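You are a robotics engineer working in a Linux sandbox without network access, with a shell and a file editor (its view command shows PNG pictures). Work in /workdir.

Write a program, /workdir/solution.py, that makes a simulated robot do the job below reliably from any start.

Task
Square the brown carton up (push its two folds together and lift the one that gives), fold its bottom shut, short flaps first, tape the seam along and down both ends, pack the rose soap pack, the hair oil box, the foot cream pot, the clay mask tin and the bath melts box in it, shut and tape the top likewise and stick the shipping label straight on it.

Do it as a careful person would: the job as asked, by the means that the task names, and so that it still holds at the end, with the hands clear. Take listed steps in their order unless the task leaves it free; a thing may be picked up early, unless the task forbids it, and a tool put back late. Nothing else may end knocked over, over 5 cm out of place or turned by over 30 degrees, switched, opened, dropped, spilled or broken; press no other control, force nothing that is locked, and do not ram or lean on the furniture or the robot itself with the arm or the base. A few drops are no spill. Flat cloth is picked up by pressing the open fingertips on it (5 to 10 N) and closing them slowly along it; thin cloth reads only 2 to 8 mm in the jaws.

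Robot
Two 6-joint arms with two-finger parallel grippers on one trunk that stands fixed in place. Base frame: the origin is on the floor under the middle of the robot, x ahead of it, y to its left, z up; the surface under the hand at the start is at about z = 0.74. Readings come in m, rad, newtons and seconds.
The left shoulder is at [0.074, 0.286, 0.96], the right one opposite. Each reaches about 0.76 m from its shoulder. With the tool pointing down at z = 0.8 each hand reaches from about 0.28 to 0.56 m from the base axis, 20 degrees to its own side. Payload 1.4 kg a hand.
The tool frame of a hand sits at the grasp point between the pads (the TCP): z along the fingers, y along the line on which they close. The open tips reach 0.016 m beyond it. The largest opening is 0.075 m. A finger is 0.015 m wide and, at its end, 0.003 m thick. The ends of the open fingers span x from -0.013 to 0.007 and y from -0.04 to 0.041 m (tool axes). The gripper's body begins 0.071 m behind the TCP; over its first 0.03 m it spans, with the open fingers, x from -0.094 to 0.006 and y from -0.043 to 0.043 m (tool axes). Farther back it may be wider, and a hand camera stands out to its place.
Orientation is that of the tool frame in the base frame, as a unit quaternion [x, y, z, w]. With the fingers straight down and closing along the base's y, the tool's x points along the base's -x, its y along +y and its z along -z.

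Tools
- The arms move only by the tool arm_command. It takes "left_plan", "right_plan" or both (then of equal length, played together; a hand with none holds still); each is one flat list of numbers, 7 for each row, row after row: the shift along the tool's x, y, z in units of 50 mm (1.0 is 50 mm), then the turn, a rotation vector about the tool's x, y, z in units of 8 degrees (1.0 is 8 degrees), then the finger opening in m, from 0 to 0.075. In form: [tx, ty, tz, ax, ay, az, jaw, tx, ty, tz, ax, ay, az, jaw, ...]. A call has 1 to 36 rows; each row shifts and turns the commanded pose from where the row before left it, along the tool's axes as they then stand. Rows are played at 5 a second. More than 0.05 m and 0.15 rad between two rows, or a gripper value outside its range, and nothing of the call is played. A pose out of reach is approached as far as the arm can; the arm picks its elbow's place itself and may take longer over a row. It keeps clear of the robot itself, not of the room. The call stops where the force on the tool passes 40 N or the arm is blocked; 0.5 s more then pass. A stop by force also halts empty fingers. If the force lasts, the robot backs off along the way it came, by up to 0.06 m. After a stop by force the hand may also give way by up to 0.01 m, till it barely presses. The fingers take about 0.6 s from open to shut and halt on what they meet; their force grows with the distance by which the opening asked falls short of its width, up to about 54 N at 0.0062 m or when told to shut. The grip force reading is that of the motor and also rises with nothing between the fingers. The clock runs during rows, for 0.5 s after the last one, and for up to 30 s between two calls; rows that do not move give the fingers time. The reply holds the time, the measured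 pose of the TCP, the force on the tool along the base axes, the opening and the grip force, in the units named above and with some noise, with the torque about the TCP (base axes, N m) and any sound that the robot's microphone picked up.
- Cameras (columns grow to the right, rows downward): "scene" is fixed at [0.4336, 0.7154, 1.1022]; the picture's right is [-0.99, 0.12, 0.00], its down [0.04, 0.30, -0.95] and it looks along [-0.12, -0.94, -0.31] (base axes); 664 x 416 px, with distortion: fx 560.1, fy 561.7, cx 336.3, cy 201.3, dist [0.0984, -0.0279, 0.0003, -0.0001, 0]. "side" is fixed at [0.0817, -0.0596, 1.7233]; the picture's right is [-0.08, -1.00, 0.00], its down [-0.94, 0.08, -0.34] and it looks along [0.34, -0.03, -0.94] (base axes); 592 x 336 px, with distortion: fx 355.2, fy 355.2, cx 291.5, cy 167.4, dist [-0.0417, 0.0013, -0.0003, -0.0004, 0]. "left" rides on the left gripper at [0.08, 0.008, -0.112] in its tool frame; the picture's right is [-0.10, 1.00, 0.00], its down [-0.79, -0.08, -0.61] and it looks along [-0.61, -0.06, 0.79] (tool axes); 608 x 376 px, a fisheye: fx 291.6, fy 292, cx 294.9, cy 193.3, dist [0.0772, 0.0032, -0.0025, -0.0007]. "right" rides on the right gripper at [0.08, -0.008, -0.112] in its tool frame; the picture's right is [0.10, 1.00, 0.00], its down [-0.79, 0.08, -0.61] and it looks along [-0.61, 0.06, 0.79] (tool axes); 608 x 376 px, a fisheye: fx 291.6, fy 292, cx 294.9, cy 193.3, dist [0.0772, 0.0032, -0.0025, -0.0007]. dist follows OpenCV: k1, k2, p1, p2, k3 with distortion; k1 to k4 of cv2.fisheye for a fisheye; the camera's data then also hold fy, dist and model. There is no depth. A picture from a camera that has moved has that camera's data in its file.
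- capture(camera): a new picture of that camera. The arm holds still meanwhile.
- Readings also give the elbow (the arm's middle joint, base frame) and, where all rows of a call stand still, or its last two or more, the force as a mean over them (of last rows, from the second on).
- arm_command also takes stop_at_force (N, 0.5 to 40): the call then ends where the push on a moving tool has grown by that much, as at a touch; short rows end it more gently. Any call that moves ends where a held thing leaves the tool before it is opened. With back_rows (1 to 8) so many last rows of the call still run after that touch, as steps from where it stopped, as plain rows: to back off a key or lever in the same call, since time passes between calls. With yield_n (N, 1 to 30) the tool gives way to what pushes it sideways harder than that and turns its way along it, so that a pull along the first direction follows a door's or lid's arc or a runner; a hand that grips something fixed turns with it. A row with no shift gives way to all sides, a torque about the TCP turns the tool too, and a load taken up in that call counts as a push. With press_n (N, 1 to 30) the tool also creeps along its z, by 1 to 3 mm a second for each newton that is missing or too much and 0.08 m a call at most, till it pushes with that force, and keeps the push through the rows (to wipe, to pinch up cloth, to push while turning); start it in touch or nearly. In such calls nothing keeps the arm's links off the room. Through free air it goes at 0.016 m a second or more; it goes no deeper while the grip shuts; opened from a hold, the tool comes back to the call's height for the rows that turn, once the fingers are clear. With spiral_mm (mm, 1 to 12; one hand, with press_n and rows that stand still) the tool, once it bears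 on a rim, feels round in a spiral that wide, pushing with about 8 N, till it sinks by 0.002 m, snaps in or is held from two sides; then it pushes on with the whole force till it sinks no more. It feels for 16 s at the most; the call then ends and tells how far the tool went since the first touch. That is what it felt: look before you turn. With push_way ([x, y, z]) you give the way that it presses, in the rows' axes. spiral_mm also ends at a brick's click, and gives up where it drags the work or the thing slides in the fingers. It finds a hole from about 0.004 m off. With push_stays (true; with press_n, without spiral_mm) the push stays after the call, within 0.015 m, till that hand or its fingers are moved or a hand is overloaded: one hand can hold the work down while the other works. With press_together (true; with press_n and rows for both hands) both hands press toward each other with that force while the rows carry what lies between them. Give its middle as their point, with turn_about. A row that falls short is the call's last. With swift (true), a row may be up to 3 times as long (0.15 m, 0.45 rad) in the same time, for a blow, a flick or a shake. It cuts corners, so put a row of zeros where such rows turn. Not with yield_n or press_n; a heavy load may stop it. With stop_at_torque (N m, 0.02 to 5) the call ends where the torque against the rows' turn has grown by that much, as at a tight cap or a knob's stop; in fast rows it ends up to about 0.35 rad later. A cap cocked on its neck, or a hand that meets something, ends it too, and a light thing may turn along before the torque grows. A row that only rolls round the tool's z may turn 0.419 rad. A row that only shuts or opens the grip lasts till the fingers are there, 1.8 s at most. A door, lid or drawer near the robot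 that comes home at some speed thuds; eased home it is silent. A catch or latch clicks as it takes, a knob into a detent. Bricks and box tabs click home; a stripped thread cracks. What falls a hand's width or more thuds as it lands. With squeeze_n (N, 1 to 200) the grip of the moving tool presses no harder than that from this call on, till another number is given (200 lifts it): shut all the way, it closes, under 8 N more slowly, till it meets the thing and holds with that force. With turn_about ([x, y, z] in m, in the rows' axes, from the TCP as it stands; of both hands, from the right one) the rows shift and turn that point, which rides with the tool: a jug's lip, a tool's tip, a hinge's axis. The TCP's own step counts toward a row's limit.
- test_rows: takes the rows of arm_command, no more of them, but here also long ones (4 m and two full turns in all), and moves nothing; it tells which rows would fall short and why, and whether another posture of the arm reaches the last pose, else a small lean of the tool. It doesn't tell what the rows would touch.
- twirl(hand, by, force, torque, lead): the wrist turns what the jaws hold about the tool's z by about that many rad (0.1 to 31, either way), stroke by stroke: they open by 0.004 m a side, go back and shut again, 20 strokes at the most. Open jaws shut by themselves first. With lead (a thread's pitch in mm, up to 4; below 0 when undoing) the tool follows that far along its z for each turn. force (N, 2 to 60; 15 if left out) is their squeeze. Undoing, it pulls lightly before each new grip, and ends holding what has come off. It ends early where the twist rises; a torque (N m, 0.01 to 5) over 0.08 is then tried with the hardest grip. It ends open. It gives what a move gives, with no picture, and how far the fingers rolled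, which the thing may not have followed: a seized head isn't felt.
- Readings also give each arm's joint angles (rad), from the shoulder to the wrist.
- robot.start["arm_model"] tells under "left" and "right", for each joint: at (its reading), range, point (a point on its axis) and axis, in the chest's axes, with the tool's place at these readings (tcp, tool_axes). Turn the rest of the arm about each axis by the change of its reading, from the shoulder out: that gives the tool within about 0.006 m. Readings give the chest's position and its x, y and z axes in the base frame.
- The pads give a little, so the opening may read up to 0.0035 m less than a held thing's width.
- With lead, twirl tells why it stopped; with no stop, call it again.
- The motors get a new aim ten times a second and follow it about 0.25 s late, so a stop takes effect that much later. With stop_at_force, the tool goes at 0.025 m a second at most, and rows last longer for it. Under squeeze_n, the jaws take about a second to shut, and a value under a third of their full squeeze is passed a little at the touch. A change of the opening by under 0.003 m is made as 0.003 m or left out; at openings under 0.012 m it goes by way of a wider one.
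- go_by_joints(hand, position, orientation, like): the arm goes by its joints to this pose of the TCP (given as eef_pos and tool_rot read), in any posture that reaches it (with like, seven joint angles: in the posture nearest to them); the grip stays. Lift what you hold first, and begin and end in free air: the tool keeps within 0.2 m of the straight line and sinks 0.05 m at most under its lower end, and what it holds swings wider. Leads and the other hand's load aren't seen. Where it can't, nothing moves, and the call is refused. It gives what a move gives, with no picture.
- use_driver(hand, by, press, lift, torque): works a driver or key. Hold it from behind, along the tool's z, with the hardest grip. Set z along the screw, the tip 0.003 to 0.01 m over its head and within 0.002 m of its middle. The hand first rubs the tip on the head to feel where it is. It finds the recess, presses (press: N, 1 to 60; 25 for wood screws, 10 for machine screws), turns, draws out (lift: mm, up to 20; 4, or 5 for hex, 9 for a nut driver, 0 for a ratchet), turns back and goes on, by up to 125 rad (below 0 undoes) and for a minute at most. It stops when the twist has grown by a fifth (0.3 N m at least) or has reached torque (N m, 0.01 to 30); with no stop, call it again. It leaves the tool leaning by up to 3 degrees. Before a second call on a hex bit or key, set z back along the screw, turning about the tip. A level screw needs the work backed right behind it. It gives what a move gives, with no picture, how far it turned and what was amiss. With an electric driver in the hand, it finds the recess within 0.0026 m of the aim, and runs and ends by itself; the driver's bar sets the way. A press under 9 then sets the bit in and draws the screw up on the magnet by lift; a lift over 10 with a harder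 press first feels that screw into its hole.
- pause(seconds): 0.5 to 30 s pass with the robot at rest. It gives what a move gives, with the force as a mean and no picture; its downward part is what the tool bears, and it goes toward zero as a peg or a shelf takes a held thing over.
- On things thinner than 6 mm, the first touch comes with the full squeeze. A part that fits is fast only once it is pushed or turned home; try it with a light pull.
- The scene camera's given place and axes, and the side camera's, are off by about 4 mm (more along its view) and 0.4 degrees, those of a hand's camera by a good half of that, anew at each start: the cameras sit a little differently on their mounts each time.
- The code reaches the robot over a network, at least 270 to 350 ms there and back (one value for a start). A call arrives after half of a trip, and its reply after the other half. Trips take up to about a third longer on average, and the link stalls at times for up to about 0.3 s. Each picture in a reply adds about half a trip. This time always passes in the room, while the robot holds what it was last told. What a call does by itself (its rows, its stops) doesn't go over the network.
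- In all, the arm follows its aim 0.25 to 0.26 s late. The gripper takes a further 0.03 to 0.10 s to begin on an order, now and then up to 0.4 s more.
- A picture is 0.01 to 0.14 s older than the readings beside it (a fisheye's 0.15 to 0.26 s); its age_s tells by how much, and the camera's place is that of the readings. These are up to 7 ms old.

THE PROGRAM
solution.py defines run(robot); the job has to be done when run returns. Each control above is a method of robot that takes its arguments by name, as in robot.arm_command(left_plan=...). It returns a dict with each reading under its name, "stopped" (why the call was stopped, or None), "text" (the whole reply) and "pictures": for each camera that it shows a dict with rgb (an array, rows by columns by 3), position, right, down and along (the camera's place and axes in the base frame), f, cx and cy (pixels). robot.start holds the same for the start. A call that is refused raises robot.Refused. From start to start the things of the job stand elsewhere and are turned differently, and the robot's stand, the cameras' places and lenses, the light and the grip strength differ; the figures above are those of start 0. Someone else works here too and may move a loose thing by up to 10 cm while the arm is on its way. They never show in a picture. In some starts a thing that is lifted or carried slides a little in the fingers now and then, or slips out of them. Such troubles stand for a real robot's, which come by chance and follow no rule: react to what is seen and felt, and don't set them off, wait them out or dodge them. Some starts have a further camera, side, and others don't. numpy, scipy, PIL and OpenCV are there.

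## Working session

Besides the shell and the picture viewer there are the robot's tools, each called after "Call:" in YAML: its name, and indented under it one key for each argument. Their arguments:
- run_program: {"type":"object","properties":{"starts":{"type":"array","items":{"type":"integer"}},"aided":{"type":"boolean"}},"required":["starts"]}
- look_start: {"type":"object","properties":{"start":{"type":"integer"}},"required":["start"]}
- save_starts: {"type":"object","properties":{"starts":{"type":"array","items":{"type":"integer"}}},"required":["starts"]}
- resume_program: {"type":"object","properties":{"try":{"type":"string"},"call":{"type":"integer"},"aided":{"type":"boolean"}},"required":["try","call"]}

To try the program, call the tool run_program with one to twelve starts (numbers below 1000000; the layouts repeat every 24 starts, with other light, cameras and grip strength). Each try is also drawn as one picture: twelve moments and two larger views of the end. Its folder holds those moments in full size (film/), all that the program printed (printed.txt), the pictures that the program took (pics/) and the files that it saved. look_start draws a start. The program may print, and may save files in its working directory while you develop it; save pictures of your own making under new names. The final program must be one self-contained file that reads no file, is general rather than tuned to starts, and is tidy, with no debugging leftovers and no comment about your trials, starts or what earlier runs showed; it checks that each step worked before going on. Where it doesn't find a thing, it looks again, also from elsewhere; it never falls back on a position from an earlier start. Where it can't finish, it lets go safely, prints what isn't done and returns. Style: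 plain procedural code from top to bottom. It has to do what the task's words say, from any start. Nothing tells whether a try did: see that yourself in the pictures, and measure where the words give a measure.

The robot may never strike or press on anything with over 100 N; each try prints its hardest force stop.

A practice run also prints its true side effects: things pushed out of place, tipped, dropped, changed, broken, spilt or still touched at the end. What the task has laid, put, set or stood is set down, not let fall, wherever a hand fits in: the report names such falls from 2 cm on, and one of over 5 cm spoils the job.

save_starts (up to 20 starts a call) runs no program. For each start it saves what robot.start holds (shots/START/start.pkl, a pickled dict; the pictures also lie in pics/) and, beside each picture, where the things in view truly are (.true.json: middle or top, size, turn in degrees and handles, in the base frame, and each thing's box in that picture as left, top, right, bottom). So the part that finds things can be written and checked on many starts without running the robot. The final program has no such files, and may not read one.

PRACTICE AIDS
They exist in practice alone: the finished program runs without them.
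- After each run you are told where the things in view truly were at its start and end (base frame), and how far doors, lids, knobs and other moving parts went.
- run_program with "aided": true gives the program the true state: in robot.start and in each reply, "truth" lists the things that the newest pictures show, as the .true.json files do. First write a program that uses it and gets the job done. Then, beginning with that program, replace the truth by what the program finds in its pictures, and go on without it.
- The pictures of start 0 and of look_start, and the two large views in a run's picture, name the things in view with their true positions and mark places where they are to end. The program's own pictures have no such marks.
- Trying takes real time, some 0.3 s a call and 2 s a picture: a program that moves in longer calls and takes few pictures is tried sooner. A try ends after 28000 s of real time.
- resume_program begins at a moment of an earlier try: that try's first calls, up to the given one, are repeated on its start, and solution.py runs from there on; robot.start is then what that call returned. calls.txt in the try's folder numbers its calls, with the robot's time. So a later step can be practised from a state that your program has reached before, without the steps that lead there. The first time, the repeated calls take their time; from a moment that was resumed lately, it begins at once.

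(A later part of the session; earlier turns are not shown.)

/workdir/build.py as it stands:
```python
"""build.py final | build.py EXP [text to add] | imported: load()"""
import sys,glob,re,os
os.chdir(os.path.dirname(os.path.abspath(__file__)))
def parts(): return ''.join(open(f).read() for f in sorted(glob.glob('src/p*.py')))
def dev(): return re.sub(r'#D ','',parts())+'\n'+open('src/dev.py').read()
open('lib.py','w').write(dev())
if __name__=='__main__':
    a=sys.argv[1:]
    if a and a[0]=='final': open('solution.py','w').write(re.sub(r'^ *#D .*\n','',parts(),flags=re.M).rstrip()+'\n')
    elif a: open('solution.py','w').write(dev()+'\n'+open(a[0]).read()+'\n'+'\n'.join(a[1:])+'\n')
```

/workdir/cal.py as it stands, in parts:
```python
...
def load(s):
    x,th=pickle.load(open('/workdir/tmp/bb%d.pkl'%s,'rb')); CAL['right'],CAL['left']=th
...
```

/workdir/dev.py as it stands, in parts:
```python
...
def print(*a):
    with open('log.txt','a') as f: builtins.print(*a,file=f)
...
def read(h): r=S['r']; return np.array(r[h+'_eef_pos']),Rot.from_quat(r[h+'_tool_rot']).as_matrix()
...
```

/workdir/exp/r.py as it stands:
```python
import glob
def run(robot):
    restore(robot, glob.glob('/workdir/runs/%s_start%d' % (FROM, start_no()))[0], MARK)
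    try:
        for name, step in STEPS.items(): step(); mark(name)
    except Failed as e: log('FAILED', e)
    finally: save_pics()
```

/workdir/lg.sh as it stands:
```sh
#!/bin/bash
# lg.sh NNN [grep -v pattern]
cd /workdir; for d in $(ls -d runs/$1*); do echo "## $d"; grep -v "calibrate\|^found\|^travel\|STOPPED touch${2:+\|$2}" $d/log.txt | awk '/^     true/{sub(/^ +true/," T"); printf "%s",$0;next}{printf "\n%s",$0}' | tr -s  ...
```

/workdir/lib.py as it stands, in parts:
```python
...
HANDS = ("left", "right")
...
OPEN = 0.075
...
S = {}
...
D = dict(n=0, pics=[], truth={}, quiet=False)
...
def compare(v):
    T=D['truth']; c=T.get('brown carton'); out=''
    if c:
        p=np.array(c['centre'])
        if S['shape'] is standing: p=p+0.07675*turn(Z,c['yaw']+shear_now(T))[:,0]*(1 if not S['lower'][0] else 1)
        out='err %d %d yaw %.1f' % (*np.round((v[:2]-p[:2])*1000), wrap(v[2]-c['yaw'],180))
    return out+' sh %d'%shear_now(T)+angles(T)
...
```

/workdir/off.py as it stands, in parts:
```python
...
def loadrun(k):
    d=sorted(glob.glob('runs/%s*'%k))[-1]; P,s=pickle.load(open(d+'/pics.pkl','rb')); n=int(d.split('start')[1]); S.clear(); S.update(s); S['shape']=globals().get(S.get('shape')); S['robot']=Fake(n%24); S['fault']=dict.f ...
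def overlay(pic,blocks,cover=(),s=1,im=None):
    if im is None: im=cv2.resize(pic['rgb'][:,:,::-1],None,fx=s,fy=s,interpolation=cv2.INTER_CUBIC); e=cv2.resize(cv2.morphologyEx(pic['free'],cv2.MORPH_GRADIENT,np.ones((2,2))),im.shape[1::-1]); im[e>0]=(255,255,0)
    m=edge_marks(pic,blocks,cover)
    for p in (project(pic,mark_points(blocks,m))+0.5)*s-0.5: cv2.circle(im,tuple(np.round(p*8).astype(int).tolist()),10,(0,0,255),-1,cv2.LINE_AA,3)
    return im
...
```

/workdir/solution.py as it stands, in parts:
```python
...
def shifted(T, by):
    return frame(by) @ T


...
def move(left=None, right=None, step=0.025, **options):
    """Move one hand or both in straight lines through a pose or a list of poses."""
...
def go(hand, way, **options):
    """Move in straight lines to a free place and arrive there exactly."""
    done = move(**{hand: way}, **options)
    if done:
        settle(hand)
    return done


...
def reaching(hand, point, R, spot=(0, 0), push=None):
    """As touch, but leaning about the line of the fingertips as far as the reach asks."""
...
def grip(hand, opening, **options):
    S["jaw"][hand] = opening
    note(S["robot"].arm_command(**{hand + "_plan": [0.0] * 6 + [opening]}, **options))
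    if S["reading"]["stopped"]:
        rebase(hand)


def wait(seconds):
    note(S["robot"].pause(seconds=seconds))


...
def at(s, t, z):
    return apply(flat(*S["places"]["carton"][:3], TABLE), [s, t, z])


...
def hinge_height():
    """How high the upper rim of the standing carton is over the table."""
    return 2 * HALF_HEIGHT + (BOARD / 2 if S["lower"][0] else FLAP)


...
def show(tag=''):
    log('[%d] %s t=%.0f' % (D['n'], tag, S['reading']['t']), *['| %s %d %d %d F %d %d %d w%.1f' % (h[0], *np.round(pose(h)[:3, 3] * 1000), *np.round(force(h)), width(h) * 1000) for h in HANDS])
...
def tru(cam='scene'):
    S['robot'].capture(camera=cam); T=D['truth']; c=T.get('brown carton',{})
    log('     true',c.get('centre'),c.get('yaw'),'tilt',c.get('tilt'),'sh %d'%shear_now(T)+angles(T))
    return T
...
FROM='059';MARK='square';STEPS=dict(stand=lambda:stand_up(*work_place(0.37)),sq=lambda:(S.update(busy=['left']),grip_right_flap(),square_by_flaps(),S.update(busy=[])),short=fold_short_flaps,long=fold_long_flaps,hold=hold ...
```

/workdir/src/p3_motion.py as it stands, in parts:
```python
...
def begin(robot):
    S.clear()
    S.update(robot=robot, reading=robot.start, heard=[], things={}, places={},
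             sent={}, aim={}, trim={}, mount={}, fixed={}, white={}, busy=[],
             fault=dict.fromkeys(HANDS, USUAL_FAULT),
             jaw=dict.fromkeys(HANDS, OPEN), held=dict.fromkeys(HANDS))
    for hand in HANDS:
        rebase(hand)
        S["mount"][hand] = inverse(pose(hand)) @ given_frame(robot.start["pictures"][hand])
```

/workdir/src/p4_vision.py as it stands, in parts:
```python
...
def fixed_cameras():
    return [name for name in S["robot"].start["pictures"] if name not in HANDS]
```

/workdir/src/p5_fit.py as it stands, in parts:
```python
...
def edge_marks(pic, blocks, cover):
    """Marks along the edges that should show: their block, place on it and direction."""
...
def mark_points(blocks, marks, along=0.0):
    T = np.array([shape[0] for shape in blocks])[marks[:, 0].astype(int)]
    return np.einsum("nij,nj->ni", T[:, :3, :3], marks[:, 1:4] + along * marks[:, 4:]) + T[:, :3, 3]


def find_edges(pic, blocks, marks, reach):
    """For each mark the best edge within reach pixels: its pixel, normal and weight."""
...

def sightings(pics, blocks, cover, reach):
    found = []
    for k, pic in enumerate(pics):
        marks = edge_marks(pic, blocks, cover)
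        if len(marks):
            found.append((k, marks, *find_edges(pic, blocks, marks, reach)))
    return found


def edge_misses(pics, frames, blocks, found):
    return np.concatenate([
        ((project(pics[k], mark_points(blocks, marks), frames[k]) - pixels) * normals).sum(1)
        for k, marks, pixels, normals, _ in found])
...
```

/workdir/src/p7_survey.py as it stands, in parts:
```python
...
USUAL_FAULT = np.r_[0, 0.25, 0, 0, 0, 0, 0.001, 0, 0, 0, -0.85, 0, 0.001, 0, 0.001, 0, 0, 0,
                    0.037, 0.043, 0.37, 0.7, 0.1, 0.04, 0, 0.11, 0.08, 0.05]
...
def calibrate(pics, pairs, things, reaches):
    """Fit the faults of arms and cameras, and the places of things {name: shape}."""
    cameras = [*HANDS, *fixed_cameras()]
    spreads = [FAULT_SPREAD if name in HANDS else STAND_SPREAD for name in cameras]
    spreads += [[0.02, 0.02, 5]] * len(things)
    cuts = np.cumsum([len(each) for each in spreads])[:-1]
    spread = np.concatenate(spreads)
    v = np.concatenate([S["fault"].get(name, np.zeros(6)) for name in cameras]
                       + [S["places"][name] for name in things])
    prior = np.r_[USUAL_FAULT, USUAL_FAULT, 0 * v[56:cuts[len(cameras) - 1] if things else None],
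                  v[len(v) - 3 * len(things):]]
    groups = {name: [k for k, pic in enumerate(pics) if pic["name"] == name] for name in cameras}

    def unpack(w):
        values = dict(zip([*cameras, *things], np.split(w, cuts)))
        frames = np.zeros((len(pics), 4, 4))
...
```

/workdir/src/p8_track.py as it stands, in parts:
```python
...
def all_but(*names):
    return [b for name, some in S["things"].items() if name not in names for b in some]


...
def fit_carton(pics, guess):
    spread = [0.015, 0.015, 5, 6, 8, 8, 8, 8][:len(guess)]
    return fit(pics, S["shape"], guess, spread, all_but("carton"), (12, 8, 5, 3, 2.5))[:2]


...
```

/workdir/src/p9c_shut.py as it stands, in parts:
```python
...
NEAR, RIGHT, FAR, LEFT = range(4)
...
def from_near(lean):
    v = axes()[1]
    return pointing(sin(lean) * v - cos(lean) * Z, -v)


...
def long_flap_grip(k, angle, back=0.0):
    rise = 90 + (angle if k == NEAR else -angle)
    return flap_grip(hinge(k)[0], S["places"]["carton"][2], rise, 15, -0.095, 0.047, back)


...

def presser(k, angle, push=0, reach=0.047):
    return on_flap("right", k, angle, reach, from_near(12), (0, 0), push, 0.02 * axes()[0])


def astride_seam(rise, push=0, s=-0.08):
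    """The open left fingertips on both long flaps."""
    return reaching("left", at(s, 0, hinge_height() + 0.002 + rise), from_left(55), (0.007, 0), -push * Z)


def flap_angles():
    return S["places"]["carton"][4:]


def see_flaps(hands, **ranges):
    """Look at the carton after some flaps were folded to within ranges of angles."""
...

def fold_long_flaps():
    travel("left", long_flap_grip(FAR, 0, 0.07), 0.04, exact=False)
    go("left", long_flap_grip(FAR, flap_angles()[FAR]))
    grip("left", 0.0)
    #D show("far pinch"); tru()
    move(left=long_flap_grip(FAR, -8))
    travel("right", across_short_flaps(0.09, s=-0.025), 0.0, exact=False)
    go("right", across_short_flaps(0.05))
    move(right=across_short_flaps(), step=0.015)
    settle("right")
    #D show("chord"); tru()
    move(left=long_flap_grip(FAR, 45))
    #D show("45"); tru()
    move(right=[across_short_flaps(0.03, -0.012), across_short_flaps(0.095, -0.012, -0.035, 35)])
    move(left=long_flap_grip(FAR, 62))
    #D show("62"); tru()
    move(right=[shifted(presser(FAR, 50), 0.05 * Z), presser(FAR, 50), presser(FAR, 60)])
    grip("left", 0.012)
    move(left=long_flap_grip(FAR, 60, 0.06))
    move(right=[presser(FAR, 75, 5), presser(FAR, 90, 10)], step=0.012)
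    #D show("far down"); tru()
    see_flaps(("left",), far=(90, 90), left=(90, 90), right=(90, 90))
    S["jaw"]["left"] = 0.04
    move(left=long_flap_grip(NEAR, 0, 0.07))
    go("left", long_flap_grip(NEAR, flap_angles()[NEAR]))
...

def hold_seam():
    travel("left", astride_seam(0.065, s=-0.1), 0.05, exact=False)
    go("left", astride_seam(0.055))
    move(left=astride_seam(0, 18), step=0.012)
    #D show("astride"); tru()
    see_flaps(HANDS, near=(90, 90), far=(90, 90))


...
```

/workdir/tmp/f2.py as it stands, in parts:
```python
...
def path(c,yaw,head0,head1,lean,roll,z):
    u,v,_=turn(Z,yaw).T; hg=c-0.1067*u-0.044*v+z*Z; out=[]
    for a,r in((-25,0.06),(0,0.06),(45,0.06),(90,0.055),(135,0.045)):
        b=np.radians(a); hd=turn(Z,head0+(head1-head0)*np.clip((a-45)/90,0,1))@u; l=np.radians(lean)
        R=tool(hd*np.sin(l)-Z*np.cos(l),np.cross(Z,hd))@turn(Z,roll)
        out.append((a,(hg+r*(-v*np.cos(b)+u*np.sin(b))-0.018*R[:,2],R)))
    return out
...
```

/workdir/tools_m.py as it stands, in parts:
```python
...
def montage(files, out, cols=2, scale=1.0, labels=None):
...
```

Call:
resume_program:
  try: "059_start6"
  call: 92
  aided: true

```text
start 6: the program ran to its end; ended at 342 s after 67 calls; force stops 0; side effects: order carton back bottom is still touched; picture: runs/060_start6/film.png
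truly, at the start (base frame, m): brown carton middle [0.525, -0.155, 0.742], turned -90.0 degrees; rose soap pack middle [0.443, 0.167, 0.754], turned 77.0 degrees; brown carton inside top [0.483, -0.155, 0.818], turned -90.0 degrees; hair oil box middle [0.535, 0.183, 0.757], turned 78.0 degrees; foot cream pot middle [0.4, -0.02, 0.759], turned -7.0 degrees; clay mask tin middle [0.543, 0.063, 0.754], turned 20.0 degrees; bath melts box middle [0.421, 0.079, 0.758], turned 4.0 degrees; shipping label middle [0.64, 0.115, 0.815], turned -90.0 degrees; purple face cloth middle [0.452, 0.385, 0.768], its own corners [[0.475, 0.497, 0.743], [0.511, 0.38, 0.745], [0.418, 0.271, 0.743], [0.516, 0.402, 0.786]], 21% lying open; brown carton left bottom flap middle [0.443, -0.125, 0.748], turned to 0.0 degrees (shut 90.0, open 0.0); brown carton front bottom flap middle [0.439, -0.155, 0.742], turned to 0.0 degrees (shut 90.0, open 0.0); brown carton back bottom flap middle [0.439, -0.305, 0.751], turned to 0.0 degrees (shut 90.0, open 0.0); brown carton left wall middle [0.525, -0.125, 0.748], turned to 2.0 degrees (shut 90.0, open 0.0); brown carton right bottom flap middle [0.443, -0.335, 0.744], turned to -0.0 degrees (shut 90.0, open 0.0); brown carton back wall middle [0.525, -0.305, 0.751], turned to 178.0 degrees (shut 90.0, open 0.0); brown carton left top flap middle [0.607, -0.125, 0.748], turned to 0.0 degrees (shut 90.0, open 0.0)
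truly, at the end (base frame, m): brown carton middle [0.306, -0.198, 0.856], turned 71.0 degrees; rose soap pack middle [0.443, 0.167, 0.754], turned 77.0 degrees; brown carton inside top [0.224, -0.171, 0.869], turned 71.0 degrees; hair oil box middle [0.535, 0.183, 0.757], turned 78.0 degrees; foot cream pot middle [0.399, -0.015, 0.759], turned -7.0 degrees; clay mask tin middle [0.543, 0.063, 0.754], turned 20.0 degrees; bath melts box middle [0.421, 0.079, 0.758], turned 4.0 degrees; shipping label middle [0.64, 0.115, 0.815], turned -90.0 degrees; brown carton left bottom flap middle [0.196, -0.238, 0.903], turned to 1.0 degrees (shut 90.0, open 0.0); brown carton front bottom flap middle [0.276, -0.196, 0.937], turned to -0.8 degrees (shut 90.0, open 0.0); brown carton right bottom flap middle [0.26, -0.043, 0.921], turned to 11.4 degrees (shut 90.0, open 0.0); brown carton left wall middle [0.225, -0.24, 0.826], turned to 59.6 degrees (shut 90.0, open 0.0); brown carton back bottom flap middle [0.178, -0.078, 0.895], turned to -9.2 degrees (shut 90.0, open 0.0); brown carton right wall middle [0.295, -0.04, 0.847], turned to 59.6 degrees (shut 90.0, open 0.0); brown carton back wall middle [0.214, -0.082, 0.817], turned to 120.4 degrees (shut 90.0, open 0.0); brown carton left top flap middle [0.255, -0.243, 0.749], turned to -1.3 degrees (shut 90.0, open 0.0)
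truly, parts that move: brown carton left bottom flap turns from 90 (shut) to 0 (open) degrees: 0 at the start, -0.7 to 6.4 on the way, 1 at the end; brown carton front bottom flap turns from 90 (shut) to 0 (open) degrees: 0 at the start, -0.8 to 1.2 on the way, -0.8 at the end; brown carton back bottom flap turns from 90 (shut) to 0 (open) degrees: 0 at the start, -24.2 to 0 on the way, -9.2 at the end; brown carton left wall turns from 90 (shut) to 0 (open) degrees: 2 at the start, 2 to 108.1 on the way, 59.6 at the end; brown carton right bottom flap turns from 90 (shut) to 0 (open) degrees: -0 at the start, -1.3 to 24.6 on the way, 11.4 at the end; brown carton back wall turns from 90 (shut) to 0 (open) degrees: 178 at the start, 45.8 to 178 on the way, 120.4 at the end; brown carton left top flap turns from 90 (shut) to 0 (open) degrees: 0 at the start, -1.3 to 0 on the way, -1.3 at the end; brown carton right wall turns from 90 (shut) to 0 (open) degrees: 2 at the start, 2 to 134.2 on the way, 59.6 at the end
```

```bash
cd /workdir; ./lg.sh 060
```

```text
## runs/060_start6

choose left <lambda> [35] ease 0.033
 seen [ 0.523 -0.189 -88.018 90.761] 0.84 err -1 -2 yaw -0.0 sh 91
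 [99] STOPPED stopped in row 4 (left hand): the held thing left the tool; the commanded pose is now the measured o
[101] pinch t=246 | l 427 -148 927 F 1 -2 -1 w4.0 | r 241 -421 1033 F 0 -1 0 w74.6 T [0.504, -0.182, 0.749] -88.0 tilt 7 sh 90 bB=-15
 UNREACHABLE left [34. 61. 13. 57. 54. -8.] -0.02
part 1
[103] hanging t=251 | l 507 -97 1044 F -2 2 -2 w3.4 | r 241 -421 1033 F 0 0 1 w74.6 T [0.358, -0.205, 0.985] -65.0 tilt 104 sh 89 bB=-5
[106] down t=254 | l 483 -106 968 F 5 -4 0 w3.4 | r 241 -421 1033 F 0 0 0 w74.6 T [0.351, -0.2, 0.866] -66.0 tilt 90 sh 88 bB=-3
 seen [ 0.437 -0.181 -68.658 91.272 0. 0. 4.659 0.222] 0.58 err 15 -10 yaw -2.7 sh 88 bB=-3
== stand at call 108 t=254
 seen [ 0.438 -0.182 -66.598 92.535 -4.386 5.066 -0.832 1.333] 0.42 err 15 -12 yaw -0.6 sh 88 bB=-3
[114] right pinch t=264 | l 485 -107 969 F 3 -3 -2 w3.4 | r 473 -276 962 F -1 2 2 w2.7 T [0.356, -0.206, 0.866] -65.0 tilt 90 sh 90 bB=-2
[119] squared t=269 | l 487 -107 970 F 3 -2 -2 w3.4 | r 474 -275 964 F 1 2 1 w2.6 T [0.357, -0.205, 0.867] -65.0 tilt 89 sh 89 bB=-2
== sq at call 122 t=272
[125] left 90 t=280 | l 415 -130 950 F -4 8 10 w0.0 | r 485 -293 966 F 0 -3 -3 w2.6 T [0.338, -0.252, 0.864] -44.0 tilt 90 sh 63 bB=-20 lB=6 rB=3
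[127] left 105 t=282 | l 413 -126 940 F -4 5 14 w0.0 | r 486 -290 967 F 1 -3 0 w2.6 T [0.339, -0.251, 0.864] -42.0 tilt 90 sh 62 bB=-24 lB=4 rB=2
 seen [ 0.435 -0.178 -65.035 87.377 -4.491 1.196 -3.824 35.264] 0.29 err 32 20 yaw -15.0 sh 72 bB=-8
 searched [ 0.342 -0.211 -85.016 93.583 -3.944 8.587 -3.776 58.188] 0.30 err -61 -13 yaw -35.0 sh 72 bB=-8
choose left viewing [ 0. 0. 35.] ease 0.033
choose right viewing [ 0. 0. 35.] ease 0.037
 seen [ 0.433 -0.175 -68.665 94.875 2.144 -4.506 2.331 38.805] 0.33 err 30 23 yaw -18.7 sh 72 bB=-8
 searched [ 0.433 -0.175 -68.665 94.875 2.144 -4.506 2.331 38.805] 0.33 err 30 23 yaw -18.7 sh 72 bB=-8
[141] right 90 t=305 | l 388 -61 902 F -1 1 2 w49.9 | r 450 -221 924 F 4 0 3 w0.0 T [0.307, -0.18, 0.864] -25.0 tilt 90 sh 43 bB=-9 rB=13
[144] deep t=310 | l 399 -104 888 F 5 -4 -1 w0.0 | r 456 -244 909 F 4 -5 29 w0.0 T [0.304, -0.232, 0.862] 3.0 tilt 73 sh 29 bB=-16 rB=19
 seen [ 0.428 -0.176 -68.375 95.474 6.545 69.787 -0.64 59.438] 0.18 err 171 -36 yaw 40.6 sh 59 bB=-9 rB=11
 searched [ 0.316 -0.064 -70.391 93.733 -2.472 68.414 2.668 61.832] 0.20 err 59 76 yaw 38.6 sh 59 bB=-9 rB=11
choose left viewing [ 0. 0. 35.] ease 0.033
choose right viewing [ 0. 0. 35.] ease 0.037
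 seen [ 0.43 -0.174 -67.221 93.668 4.541 66.414 4.538 57.697] 0.16 err 174 -34 yaw 41.8 sh 59 bB=-9 rB=11
 searched [ 0.298 -0.223 -55.393 88.184 1.461 69.484 4.413 60.141] 0.22 err 42 -83 yaw 53.6 sh 59 bB=-9 rB=11
choose left viewing [ 0. 0. 35.] ease 0.033
choose right viewing [ 0. 0. 35.] ease 0.037
 seen [ 0.433 -0.181 -67.053 94.67 -1.014 78.57 1.221 38.938] 0.16 err 177 -41 yaw 41.9 sh 59 bB=-9 rB=11
 searched [ 0.288 -0.26 -43.717 92.833 -0.197 67.812 1.999 66.425] 0.19 err 32 -120 yaw 65.3 sh 59 bB=-9 rB=11
choose left viewing [ 0. 0. 35.] ease 0.033
choose right viewing [ 0. 0. 50.] ease 0.033
FAILED the carton is not seen
```

```bash
cd /workdir; cat > tmp/ov.py <<'E'
"""ov.py RUN MARK|x,y,yaw,... n0-n1 [cols scale]: overlay of the carton model"""
import sys; sys.path.insert(0,"/workdir")
from off import *
a=sys.argv[1:]; P,n=loadrun(a[0]); d=sorted(glob.glob('runs/%s*'%a[0]))[-1]
if a[1][0].isdigit(): B=S['shape'](*map(float,a[1].split(',')))
elif a[1]=='-': B=[]
else: m=pickle.load(open(d+'/mark_%s.pkl'%a[1],'rb'))[0]; B=m['things']['carton']
lo,hi=map(int,a[2].split('-')); P=[p for p in P if lo<=p['n']<=hi]
montage([overlay(p,B) if B else p['rgb'][:,:,::-1].copy() for p in P],'tmp/a.png',int(a[3]) if len(a)>3 else 2,float(a[4]) if len(a)>4 else 1,[p['tag'] for p in P])
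E
python3 tmp/ov.py 060 stand 107-112
```

```text
(no output)
```

View /workdir/tmp/a.png

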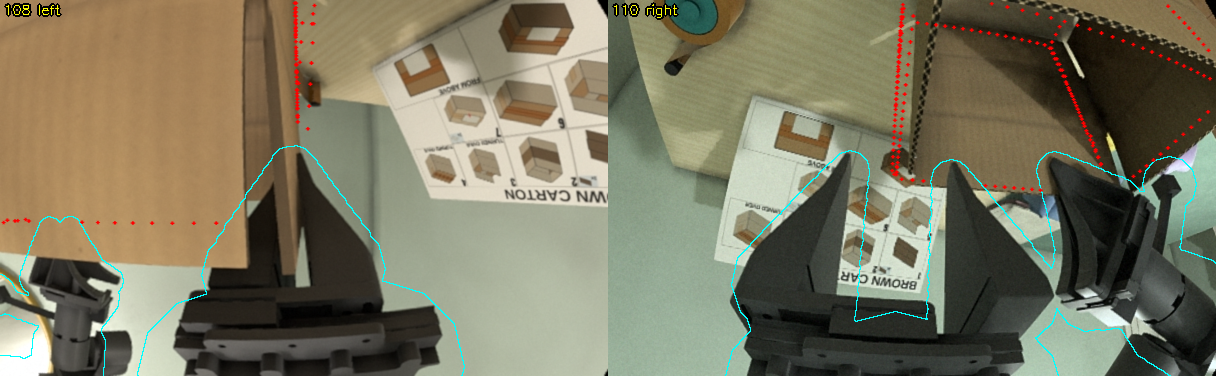

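```bash
cd /workdir; python3 - <<'E'
p='src/p4_vision.py'; s=open(p).read()
s=s.replace('return [name for name in S["robot"].start["pictures"] if name not in HANDS]','return [name for name in S["fault"] if name not in HANDS]')
s=s.replace('S["fault"].get(name, np.zeros(6))','S["fault"][name]')
open(p,'w').write(s)
p='src/p7_survey.py'; s=open(p).read()
s=s.replace('S["fault"].get(name, np.zeros(6))','S["fault"][name]')
open(p,'w').write(s)
p='src/p3_motion.py'; s=open(p).read()
s=s.replace('''             fault=dict.fromkeys(HANDS, USUAL_FAULT),
             jaw=dict.fromkeys(HANDS, OPEN), held=dict.fromkeys(HANDS))
''','''             fault=dict.fromkeys(robot.start["pictures"], np.zeros(6)),
             jaw=dict.fromkeys(HANDS, OPEN), held=dict.fromkeys(HANDS))
    S["fault"].update(left=USUAL_FAULT, right=USUAL_FAULT)
''')
open(p,'w').write(s)
p='src/p5_fit.py'; s=open(p).read()
s=s.replace('''def sightings(pics, blocks, cover, reach):
    found = []
    for k, pic in enumerate(pics):
        marks = edge_marks(pic, blocks, cover)
        if len(marks):
            found.append((k, marks, *find_edges(pic, blocks, marks, reach)))
    return found
''','''def sightings(pics, blocks, cover, reach):
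    """The edges near a shape's own. In close views, millimetres stand in for pixels."""
    found = []
    for k, pic in enumerate(pics):
        marks = edge_marks(pic, blocks, cover)
        if len(marks):
            away = np.median(np.linalg.norm(mark_points(blocks, marks) - pic["eye"], axis=1))
            zoom = np.clip(pic["f"] / away / 1000, 1, 2.5)
            pixels, normals, weights = find_edges(pic, blocks, marks, reach * zoom)
            found.append((k, marks, pixels, normals / zoom, weights))
    return found
''')
open(p,'w').write(s)
p='src/p8_track.py'; s=open(p).read()
s=s.replace('all_but("carton"), (12, 8, 5, 3, 2.5))[:2]','all_but("carton"), (18, 12, 8, 5, 3, 2.5))[:2]')
open(p,'w').write(s)
E
python3 build.py; cat > tmp/t.py <<'E'
import sys; sys.path.insert(0,"/workdir")
from off import *
P,n=loadrun('060'); 
for ns in([108],[110,111]):
    pics=[p for p in P if p['n'] in ns]; D['truth']=pics[-1]['truth']; print([p['tag'] for p in pics])
    t=time.time(); v,sh=fit_carton(pics,np.array([0.44,-0.18,-66,90,0,0,0,0])); print(v,sh,compare(v),time.time()-t)
E
python3 tmp/t.py
```

```text
['108 left']
[  0.435  -0.177 -66.585  91.068   0.     -0.002  -1.211  -1.751] 0.3750316780990709 err 14 -7 yaw -0.6 sh 88 bB=-3 0.14397716522216797
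['110 right']
[  0.426  -0.172 -66.449  91.734   1.326  -2.494  -7.599  -2.785] 0.6616002361421047 err 3 -3 yaw -0.4 sh 88 bB=-3 0.18967127799987793
```

```bash
cd /workdir; cat > r.sh <<'E'
#!/bin/bash
# r.sh FROM MARK "name=step,..."
cd /workdir; python3 build.py exp/r.py "FROM='$1';MARK='$2';STEPS=dict($3)"
E
chmod +x r.sh; ./r.sh 059 square "stand=lambda:stand_up(*work_place(0.37)),sq=lambda:(S.update(busy=['left']),grip_right_flap(),square_by_flaps(),S.update(busy=[])),short=fold_short_flaps,long=fold_long_flaps,hold=hold_seam"
```

```text
(no output)
```

Call:
resume_program:
  try: "059_start6"
  call: 92
  aided: true

```text
start 6: the program ran to its end; ended at 409 s after 119 calls; force stops 0; side effects: order carton left bottom is still touched; order carton front bottom is still touched; order carton back bottom is still touched; picture: runs/061_start6/film.png
truly, at the start (base frame, m): brown carton middle [0.525, -0.155, 0.742], turned -90.0 degrees; rose soap pack middle [0.443, 0.167, 0.754], turned 77.0 degrees; brown carton inside top [0.483, -0.155, 0.818], turned -90.0 degrees; hair oil box middle [0.535, 0.183, 0.757], turned 78.0 degrees; foot cream pot middle [0.4, -0.02, 0.759], turned -7.0 degrees; clay mask tin middle [0.543, 0.063, 0.754], turned 20.0 degrees; bath melts box middle [0.421, 0.079, 0.758], turned 4.0 degrees; shipping label middle [0.64, 0.115, 0.815], turned -90.0 degrees; purple face cloth middle [0.452, 0.385, 0.768], its own corners [[0.475, 0.497, 0.743], [0.511, 0.38, 0.745], [0.418, 0.271, 0.743], [0.516, 0.402, 0.786]], 21% lying open; brown carton left bottom flap middle [0.443, -0.125, 0.748], turned to 0.0 degrees (shut 90.0, open 0.0); brown carton front bottom flap middle [0.439, -0.155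, 0.742], turned to 0.0 degrees (shut 90.0, open 0.0); brown carton back bottom flap middle [0.439, -0.305, 0.751], turned to 0.0 degrees (shut 90.0, open 0.0); brown carton left wall middle [0.525, -0.125, 0.748], turned to 2.0 degrees (shut 90.0, open 0.0); brown carton right bottom flap middle [0.443, -0.335, 0.744], turned to -0.0 degrees (shut 90.0, open 0.0); brown carton back wall middle [0.525, -0.305, 0.751], turned to 178.0 degrees (shut 90.0, open 0.0); brown carton left top flap middle [0.607, -0.125, 0.748], turned to 0.0 degrees (shut 90.0, open 0.0)
truly, at the end (base frame, m): brown carton middle [0.308, -0.2, 0.857], turned -71.0 degrees; rose soap pack middle [0.443, 0.167, 0.754], turned 77.0 degrees; brown carton inside top [0.377, -0.175, 0.904], turned -71.0 degrees; hair oil box middle [0.535, 0.183, 0.757], turned 78.0 degrees; foot cream pot middle [0.399, -0.015, 0.759], turned -7.0 degrees; clay mask tin middle [0.543, 0.063, 0.754], turned 20.0 degrees; bath melts box middle [0.421, 0.079, 0.758], turned 4.0 degrees; shipping label middle [0.64, 0.115, 0.815], turned -90.0 degrees; brown carton left bottom flap middle [0.355, -0.111, 0.901], turned to 95.9 degrees (shut 90.0, open 0.0); brown carton left wall middle [0.346, -0.075, 0.86], turned to 89.2 degrees (shut 90.0, open 0.0); brown carton front bottom flap middle [0.341, -0.188, 0.907], turned to 90.3 degrees (shut 90.0, open 0.0); brown carton back bottom flap middle [0.429, -0.158, 0.946], turned to 31.3 degrees (shut 90.0, open 0.0); brown carton right bottom flap middle [0.401, -0.241, 0.908], turned to 90.0 degrees (shut 90.0, open 0.0); brown carton back wall middle [0.453, -0.152, 0.867], turned to 90.8 degrees (shut 90.0, open 0.0); brown carton left top flap middle [0.35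, -0.074, 0.778], turned to -1.9 degrees (shut 90.0, open 0.0); brown carton right wall middle [0.415, -0.277, 0.864], turned to 89.2 degrees (shut 90.0, open 0.0)
truly, parts that move: brown carton left bottom flap turns from 90 (shut) to 0 (open) degrees: 0 at the start, 0 to 127.5 on the way, 95.9 at the end; brown carton front bottom flap turns from 90 (shut) to 0 (open) degrees: 0 at the start, -3.5 to 90.3 on the way, 90.3 at the end; brown carton back bottom flap turns from 90 (shut) to 0 (open) degrees: 0 at the start, -15.1 to 63.5 on the way, 31.3 at the end; brown carton left wall turns from 90 (shut) to 0 (open) degrees: 2 at the start, 2 to 91.5 on the way, 89.2 at the end; brown carton right bottom flap turns from 90 (shut) to 0 (open) degrees: -0 at the start, -0 to 127.6 on the way, 90 at the end; brown carton back wall turns from 90 (shut) to 0 (open) degrees: 178 at the start, 88.5 to 178 on the way, 90.8 at the end; brown carton left top flap turns from 90 (shut) to 0 (open) degrees: 0 at the start, -1.9 to 0.4 on the way, -1.9 at the end; brown carton back top flap turns from 90 (shut) to 0 (open) degrees: 0 at the start, 0 to 4.9 on the way, 2.5 at the end
```

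```bash
cd /workdir; ./lg.sh 061 choose
```

```text
## runs/061_start6

 seen [ 0.523 -0.189 -87.944 91.518] 0.80 err -1 -2 yaw 0.1 sh 91
[102] pinch t=245 | l 426 -149 921 F 0 0 0 w4.2 | r 240 -421 1033 F 1 0 1 w74.6 T [0.511, -0.184, 0.747] -88.0 tilt 5 sh 90 bB=-15
 UNREACHABLE left [34. 61. 13. 57. 54. -8.] -0.01
part 1
[104] hanging t=250 | l 506 -99 1039 F -5 3 -2 w3.4 | r 240 -421 1033 F 0 1 0 w74.6 T [0.358, -0.208, 0.974] -65.0 tilt 102 sh 90 bB=-5
[107] down t=254 | l 484 -109 965 F 1 -2 0 w2.6 | r 240 -421 1033 F 0 -1 1 w74.6 T [0.354, -0.207, 0.864] -66.0 tilt 90 sh 89
 seen [ 0.429 -0.175 -66.71 90.57 -1.488 -0.094 -0.301 1.8 ] 0.69 err 5 2 yaw -0.7 sh 89
== stand at call 111 t=254
 seen [ 0.426 -0.176 -65.125 89.32 1.833 -0.488 -3.085 -1.969] 0.75 err 1 -1 yaw -0.1 sh 89
[119] right pinch t=266 | l 484 -108 965 F -1 -1 0 w2.6 | r 468 -275 964 F -2 0 0 w2.6 T [0.356, -0.208, 0.864] -65.0 tilt 90 sh 89
[124] squared t=271 | l 485 -108 965 F 3 -3 2 w2.6 | r 469 -276 965 F 3 1 2 w2.6 T [0.357, -0.209, 0.864] -65.0 tilt 90 sh 89
== sq at call 127 t=274
[130] left 90 t=282 | l 399 -126 934 F -5 8 4 w0.0 | r 472 -288 965 F -2 -2 -1 w2.6 T [0.361, -0.227, 0.866] -65.0 tilt 91 sh 89 lB=77 rB=3
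[132] left 105 t=284 | l 398 -122 919 F 0 -1 6 w0.0 | r 474 -285 966 F -2 -3 0 w2.6 T [0.361, -0.223, 0.864] -64.0 tilt 90 sh 87 lB=101 rB=2
 seen [ 0.424 -0.184 -63.503 88.227 0.677 0.501 -2.528 52.393] 0.69 err 1 0 yaw 0.5 sh 87 lB=52
[144] right 90 t=299 | l 368 -72 898 F 0 0 1 w49.8 | r 446 -230 926 F 4 -3 8 w0.0 T [0.352, -0.219, 0.864] -63.0 tilt 90 sh 89 lB=52 rB=92
[147] deep t=304 | l 393 -124 892 F 4 -6 2 w0.0 | r 475 -229 907 F 0 4 14 w0.0 T [0.36, -0.205, 0.864] -65.0 tilt 90 sh 87 bB=-8 lB=126 rB=126
 seen [ 0.433 -0.182 -63.066 88.824 -1.189 75.604 -9.784 72.001] 0.65 err 1 1 yaw 0.9 sh 89 bB=-4 lB=76 rB=76
== short at call 154 t=318
[159] far pinch t=331 | l 465 -60 958 F -3 2 -1 w2.6 | r 448 -235 1041 F 0 0 -1 w0.0 T [0.36, -0.217, 0.87] -63.0 tilt 92 sh 88 bB=-7 lB=75 rB=76
[168] chord t=344 | l 463 -62 958 F 1 -1 0 w2.6 | r 398 -140 927 F -5 0 3 w0.0 T [0.359, -0.215, 0.864] -63.0 tilt 90 sh 88 bB=-7 lB=91 rB=93
[170] 45 t=347 | l 428 -81 945 F 1 1 5 w2.6 | r 399 -140 926 F -3 -1 2 w0.0 T [0.36, -0.216, 0.864] -63.0 tilt 90 sh 87 bB=42 lB=91 rB=93
[173] 62 t=350 | l 421 -86 933 F 0 2 5 w2.7 | r 376 -182 1014 F 3 -2 -1 w0.0 T [0.36, -0.217, 0.864] -63.0 tilt 90 sh 87 bB=60 bT=4 lB=86 rB=88
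 UNREACHABLE right [16. 46. 32. 94. 87. -9.] -0.11
[178] far down t=360 | l 384 -37 938 F 1 -2 -3 w12.6 | r 467 -186 919 F 3 1 1 w0.0 T [0.302, -0.213, 0.859] -67.0 tilt 87 sh 87 bB=33 bT=3 lB=81 rB=88
 seen [ 0.436 -0.167 -60.461 93.967 0.361 89.996 90.105 88.991] 0.11 err 62 19 yaw 6.5 sh 87 bB=33 bT=3 lB=81 rB=88
 searched [ 0.378 -0.185 -66.331 86.104 -6.802 90.004 92.371 87.811] 0.50 err 4 1 yaw 0.7 sh 87 bB=33 bT=3 lB=81 rB=88
[187] near pinch t=372 | l 265 -133 959 F 1 -3 0 w2.6 | r 468 -185 918 F 1 1 0 w0.0 T [0.305, -0.212, 0.86] -67.0 tilt 87 sh 88 bB=32 bT=3 fB=-3 lB=81 rB=87
[189] 62 t=376 | l 314 -112 939 F -1 1 3 w2.6 | r 471 -184 919 F 2 1 0 w0.0 T [0.305, -0.211, 0.867] -66.0 tilt 90 sh 88 bB=26 bT=2 fB=57 lB=88 rB=86
[194] near down t=384 | l 298 -56 950 F 1 -2 -2 w12.6 | r 358 -216 928 F 0 0 16 w0.0 T [0.304, -0.207, 0.859] -67.0 tilt 88 sh 89 bB=33 fB=90 lB=90 rB=90
 seen [ 0.378 -0.174 -71.505 92.272 51.671 88.196 61.871 86.839] 0.54 err -4 0 yaw -0.5 sh 89 bB=33 fB=51 lB=87 rB=86
== long at call 201 t=392
[206] astride t=407 | l 337 -88 915 F -2 2 17 w49.4 | r 370 -212 1025 F -1 -1 -1 w0.0 T [0.308, -0.2, 0.857] -71.0 tilt 87 sh 89 bB=31 fB=90 lB=95 rB=90
 seen [ 0.379 -0.177 -70.479 89.119 90.291 89.142 92.16 88.681] 0.55 err -2 -1 yaw 0.5 sh 89 bB=31 fB=90 lB=95 rB=90
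== hold at call 211 t=407
```

```bash
cd /workdir; python3 - <<'E'
p='src/p9c_shut.py'; s=open(p).read()
a=s.index('def presser'); b=s.index('def astride_seam')
s=s[:a]+'''def presser(k, rise, push=0):
    """The shut right fingers over a long flap."""
    point = at(0.02, 0.032 if k == FAR else -0.032, hinge_height() + 0.003 + rise)
    return reaching("right", point, from_near(12), push=-push * Z)


'''+s[b:]
a=s.index('''    move(right=[shifted(presser(FAR, 50)'''); b=s.index('def hold_seam')
s=s[:a]+'''    move(right=presser(FAR, 0.08))
    press_down(FAR)
    see_flaps(("left",), far=(90, 90), left=(90, 90), right=(90, 90))
    S["jaw"]["left"] = 0.04
    move(left=long_flap_grip(NEAR, 0, 0.07))
    go("left", long_flap_grip(NEAR, flap_angles()[NEAR]))
    grip("left", 0.0)
    #D show("near pinch"); tru()
    move(left=[long_flap_grip(NEAR, angle) for angle in (15, 30, 45, 62)])
    #D show("62"); tru()
    move(right=[presser(FAR, 0.075), presser(NEAR, 0.075)])
    press_down(NEAR)
    wait(5)
    move(right=presser(NEAR, 0.1))
    see_flaps(HANDS, near=(35, 67), far=(35, 67))


'''+s[b:]
s=s.replace('''def fold_long_flaps():''','''def press_down(k):
    """The right hand takes a half shut long flap over from the left one and shuts it."""
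    go("right", presser(k, 0.045))
    move(right=presser(k, 0.024, 4), step=0.01)
    #D show("taken"); tru()
    grip("left", 0.01)
    move(left=long_flap_grip(k, 62, 0.06))
    #D show("let go"); tru()
    move(right=presser(k, 0, 10), step=0.01)
    #D show("down"); tru()


def fold_long_flaps():''')
open(p,'w').write(s)
E
./r.sh 061 short "long=fold_long_flaps,hold=hold_seam"; grep -n "def gun_pose\|def take_gun\|def stroke\|def tape" -A25 runs/044*/solution.py | tail -75 | cut -c1-220
```

```text
(no output)
```

Call:
resume_program:
  try: "061_start6"
  call: 154
  aided: true

```text
start 6: the program ran to its end; ended at 417 s after 69 calls; force stops 0; side effects: order carton back bottom is still touched; order carton front bottom is still touched; picture: runs/062_start6/film.png
truly, at the start (base frame, m): brown carton middle [0.525, -0.155, 0.742], turned -90.0 degrees; rose soap pack middle [0.443, 0.167, 0.754], turned 77.0 degrees; brown carton inside top [0.483, -0.155, 0.818], turned -90.0 degrees; hair oil box middle [0.535, 0.183, 0.757], turned 78.0 degrees; foot cream pot middle [0.4, -0.02, 0.759], turned -7.0 degrees; clay mask tin middle [0.543, 0.063, 0.754], turned 20.0 degrees; bath melts box middle [0.421, 0.079, 0.758], turned 4.0 degrees; shipping label middle [0.64, 0.115, 0.815], turned -90.0 degrees; purple face cloth middle [0.452, 0.385, 0.768], its own corners [[0.475, 0.497, 0.743], [0.511, 0.38, 0.745], [0.418, 0.271, 0.743], [0.516, 0.402, 0.786]], 21% lying open; brown carton left bottom flap middle [0.443, -0.125, 0.748], turned to 0.0 degrees (shut 90.0, open 0.0); brown carton front bottom flap middle [0.439, -0.155, 0.742], turned to 0.0 degrees (shut 90.0, open 0.0); brown carton back bottom flap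 middle [0.439, -0.305, 0.751], turned to 0.0 degrees (shut 90.0, open 0.0); brown carton left wall middle [0.525, -0.125, 0.748], turned to 2.0 degrees (shut 90.0, open 0.0); brown carton right bottom flap middle [0.443, -0.335, 0.744], turned to -0.0 degrees (shut 90.0, open 0.0); brown carton back wall middle [0.525, -0.305, 0.751], turned to 178.0 degrees (shut 90.0, open 0.0); brown carton left top flap middle [0.607, -0.125, 0.748], turned to 0.0 degrees (shut 90.0, open 0.0)
truly, at the end (base frame, m): brown carton middle [0.371, -0.211, 0.864], turned -61.0 degrees; rose soap pack middle [0.443, 0.167, 0.754], turned 77.0 degrees; brown carton inside top [0.438, -0.174, 0.906], turned -61.0 degrees; hair oil box middle [0.535, 0.183, 0.757], turned 78.0 degrees; foot cream pot middle [0.399, -0.015, 0.759], turned -7.0 degrees; clay mask tin middle [0.543, 0.063, 0.754], turned 20.0 degrees; bath melts box middle [0.421, 0.079, 0.758], turned 4.0 degrees; shipping label middle [0.64, 0.115, 0.815], turned -90.0 degrees; brown carton left bottom flap middle [0.404, -0.117, 0.908], turned to 90.0 degrees (shut 90.0, open 0.0); brown carton left wall middle [0.387, -0.083, 0.864], turned to 87.4 degrees (shut 90.0, open 0.0); brown carton front bottom flap middle [0.404, -0.192, 0.912], turned to 90.3 degrees (shut 90.0, open 0.0); brown carton back bottom flap middle [0.474, -0.161, 0.912], turned to 90.3 degrees (shut 90.0, open 0.0); brown carton back wall middle [0.508, -0.142, 0.864], turned to 92.6 degrees (shut 90.0, open 0.0); brown carton right bottom flap middle [0.474, -0.236, 0.908], turned to 90.0 degrees (shut 90.0, open 0.0); brown carton left top flap middle [0.387, -0.083, 0.781], turned to -0.0 degrees (shut 90.0, open 0.0); brown carton front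 top flap middle [0.371, -0.211, 0.778], turned to 0.4 degrees (shut 90.0, open 0.0)
truly, parts that move: brown carton left bottom flap turns from 90 (shut) to 0 (open) degrees: 0 at the start, 0 to 127.5 on the way, 90 at the end; brown carton front bottom flap turns from 90 (shut) to 0 (open) degrees: 0 at the start, -1.5 to 90.3 on the way, 90.3 at the end; brown carton back bottom flap turns from 90 (shut) to 0 (open) degrees: 0 at the start, -15.1 to 90.3 on the way, 90.3 at the end; brown carton left wall turns from 90 (shut) to 0 (open) degrees: 2 at the start, 2 to 91.5 on the way, 87.4 at the end; brown carton right bottom flap turns from 90 (shut) to 0 (open) degrees: -0 at the start, -0 to 127.6 on the way, 90 at the end; brown carton back wall turns from 90 (shut) to 0 (open) degrees: 178 at the start, 88.5 to 178 on the way, 92.6 at the end; brown carton left top flap turns from 90 (shut) to 0 (open) degrees: 0 at the start, 0 to 0 on the way, -0 at the end; brown carton back top flap turns from 90 (shut) to 0 (open) degrees: 0 at the start, 0 to 8 on the way, 8 at the end
```

```bash
cd /workdir; ./lg.sh 062 choose
```

```text
## runs/062_start6

[159] far pinch t=329 | l 465 -59 956 F -4 1 0 w2.6 | r 448 -235 1041 F -1 0 -1 w0.0 T [0.359, -0.217, 0.872] -63.0 tilt 93 sh 88 bB=-7 lB=75 rB=76
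[168] chord t=342 | l 463 -60 956 F 2 -2 0 w2.6 | r 397 -141 925 F -5 0 2 w0.0 T [0.358, -0.213, 0.866] -63.0 tilt 91 sh 87 bB=-7 lB=94 rB=96
[170] 45 t=345 | l 428 -82 943 F -1 2 3 w2.6 | r 397 -141 924 F -4 -2 2 w0.0 T [0.357, -0.216, 0.864] -63.0 tilt 90 sh 87 bB=42 lB=93 rB=95
[173] 62 t=349 | l 421 -86 932 F 0 1 5 w2.7 | r 375 -182 1014 F 2 0 0 w0.0 T [0.359, -0.217, 0.864] -63.0 tilt 90 sh 87 bB=60 bT=4 lB=86 rB=88
[179] taken t=359 | l 422 -85 931 F 2 -2 0 w2.6 | r 461 -188 957 F -2 0 14 w0.0 T [0.359, -0.217, 0.864] -63.0 tilt 90 sh 87 bB=63 lB=86 rB=89
[182] let go t=362 | l 383 -39 926 F 2 -1 -3 w9.3 | r 463 -188 954 F -2 0 5 w0.0 T [0.358, -0.216, 0.864] -62.0 tilt 90 sh 87 bB=66 lB=87 rB=89
[184] down t=364 | l 382 -39 928 F 3 -2 -2 w9.3 | r 460 -189 930 F 1 1 17 w0.0 T [0.36, -0.216, 0.864] -62.0 tilt 90 sh 87 bB=90 lB=90 rB=90
 seen [ 0.431 -0.182 -61.386 86.277 3.087 89.997 90.513 88.284] 0.69 err 1 0 yaw 0.6 sh 87 bB=90 lB=90 rB=90
[193] near pinch t=374 | l 321 -135 960 F 2 -1 0 w2.6 | r 460 -189 930 F 1 0 16 w0.0 T [0.36, -0.215, 0.864] -62.0 tilt 90 sh 87 bB=90 bT=5 fB=2 lB=90 rB=90
[195] 62 t=378 | l 357 -114 937 F 2 0 1 w2.6 | r 462 -188 930 F -1 -2 16 w0.0 T [0.361, -0.213, 0.864] -63.0 tilt 90 sh 87 bB=90 fB=58 lB=90 rB=90
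[201] taken t=386 | l 356 -115 936 F 1 0 0 w2.6 | r 405 -216 956 F 1 1 13 w0.0 T [0.361, -0.213, 0.864] -62.0 tilt 90 sh 87 bB=52 fB=60 lB=88 rB=88
[204] let go t=389 | l 341 -59 943 F 2 -2 -2 w9.1 | r 406 -216 955 F -2 -1 5 w0.0 T [0.361, -0.214, 0.864] -62.0 tilt 90 sh 87 bB=52 fB=62 lB=89 rB=88
[206] down t=390 | l 340 -59 946 F 1 -1 -2 w9.1 | r 410 -215 931 F 1 1 17 w0.0 T [0.36, -0.214, 0.864] -62.0 tilt 90 sh 87 bB=52 fB=90 lB=90 rB=90
 seen [ 0.44 -0.176 -61.476 87.886 54.159 89.757 52.897 86.703] 0.68 err 0 1 yaw -0.5 sh 87 bB=52 fB=52 lB=88 rB=88
== long at call 213 t=399
[218] astride t=414 | l 396 -99 918 F -1 0 17 w50.4 | r 411 -216 1030 F -2 -1 -2 w0.0 T [0.371, -0.211, 0.864] -61.0 tilt 90 sh 87 bB=90 fB=90 lB=90 rB=90
 seen [ 0.44 -0.177 -60.783 87.624 89.403 89.757 90.327 86.703] 0.61 err 0 0 yaw 0.2 sh 87 bB=90 fB=90 lB=90 rB=90
== hold at call 223 t=414
```

```bash
cd /workdir; ls -d runs/04[0-4]*; for r in 040 044; do echo "## $r"; awk '/^def run/{f=1} f' runs/$r*/solution.py | cut -c1-260 | head -40; done; grep -v "^ *$" runs/044*/printed.txt | cut -c1-170 | tail -40
```

```text
runs/040_start3
runs/041_start3
runs/042_start3
runs/043_start3
runs/044_start3
## 040
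def run(robot):
    init(robot,n=190); S['jaw']['right']=S['jaw']['left']=0; top=0.908; c,yaw=box(); u,v,_=turn(Z,yaw).T
    go(left=[(pose('left')[0]-0.06*u,pose('left')[1]),far_pinch(c,yaw,top,0,0.06)+(0.04,)])
    go(left=far_pinch(c,yaw,top,-8)); grip('left',0); show('pinch'); look()
    go(right=[chord(c,yaw,top,0.07,su=0.03),chord(c,yaw,top,0.05)]); look(); go(right=chord(c,yaw,top,0.0),step=0.015); show('chord'); look(); cap('scene'); cap('left')
    move(left=far_pinch(c,yaw,top,45),keep=True); show('roll'); look()
    RR=tool(-Z+0.9*v,-v); hr=c-0.0767*v+0.912*Z
    def near(a,r,F):
        k=np.clip(a/30-1,0,2)/2
        return fold('right',hr,v,RR,[0.007*k-0.008*(1-k),0,0.016],a,r,F,(-0.02+0.06*k)*u)
    move(right=[chord(c,yaw,top,0.03,-0.012),chord(c,yaw,top,0.095,-0.012,0.02,out=35)]); show('out'); look()
    move(left=far_pinch(c,yaw,top,60),keep=True); show('roll'); look()
    go(right=[near(-25,0.11,0),near(-25,0.065,0)]); look()
    for aa in(((0,1),(15,3)),((30,4),),((45,5),),((60,5),),((75,6),),((92,10),)):
        move(right=[near(a,0.06,F) for a,F in aa],step=0.015,keep=True); show('arc %d'%aa[-1][0]); look()
    cap('scene'); grip('left',0.015); move(left=far_pinch(c,yaw,top,50,0.05)); look()
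    go(left=[straddle(c,yaw,top,0.08,-0.13)+(0.05,),straddle(c,yaw,top,0.07,-0.07)]); 
    T=straddle(c,yaw,top,0.06,-0.07); move(left=[(T[0]+0.03*v,T[1]),(T[0]+0.02*v-0.02*Z,T[1]),straddle(c,yaw,top,0,-0.07,F=-20*Z)],step=0.015); show('straddle'); look()
    move(right=[near(80,0.06,0),near(40,0.1,0)]); show(); look(); cap('scene'); cap('right'); cap('left')
## 044
def run(robot):
    init(robot,n=298); top=0.914; c=A([0.379,-0.173,0]); yaw=-56; u,v,_=turn(Z,yaw).T; S['held']['right']=put(GUN_BALLS,inv(GG))
    Rl=lambda *a:roller(c,yaw,*a); S['cmd']['right']=Rl(0.02,top+0.012,80,(-2,-8))
    T=pose('left'); move(left=(T[0]+0.03*Z,T[1])); look()
    go(left=[side_hold(c,yaw,top,0.03,s=-0.08,sv=0.07)+(0,),side_hold(c,yaw,top,0.015)]); move(left=side_hold(c,yaw,top,0,15),keep=True); show('held'); look()
    for s,al in((-0.02,70),(-0.06,60),(-0.1085,50)):
        move(right=Rl(s,top+0.012,al,(-2,-8)),step=0.01,keep=True); gshow('along',c,yaw); look()
    move(right=[Rl(-0.1085-0.012*np.sin(b),top+0.012*np.cos(b),50-10*b,(6*np.sin(b),-6*np.cos(b))) for b in(0.5,1,1.57)],step=0.007,keep=True); gshow('round',c,yaw); look(); cap('scene')
    for z in(-0.02,-0.04,-0.06):
        move(right=Rl(-0.1205,top+z,30,(6,-2)),step=0.007,keep=True); gshow('down',c,yaw); cap('scene')
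    for d,al in((0.0,40),(0.01,50),(0.02,60),(0.03,70),(0.05,70)):
        move(right=Rl(-0.1205-d,top-0.06,al),step=0.007,keep=True); gshow('cut',c,yaw); cap('scene')
    look()
```

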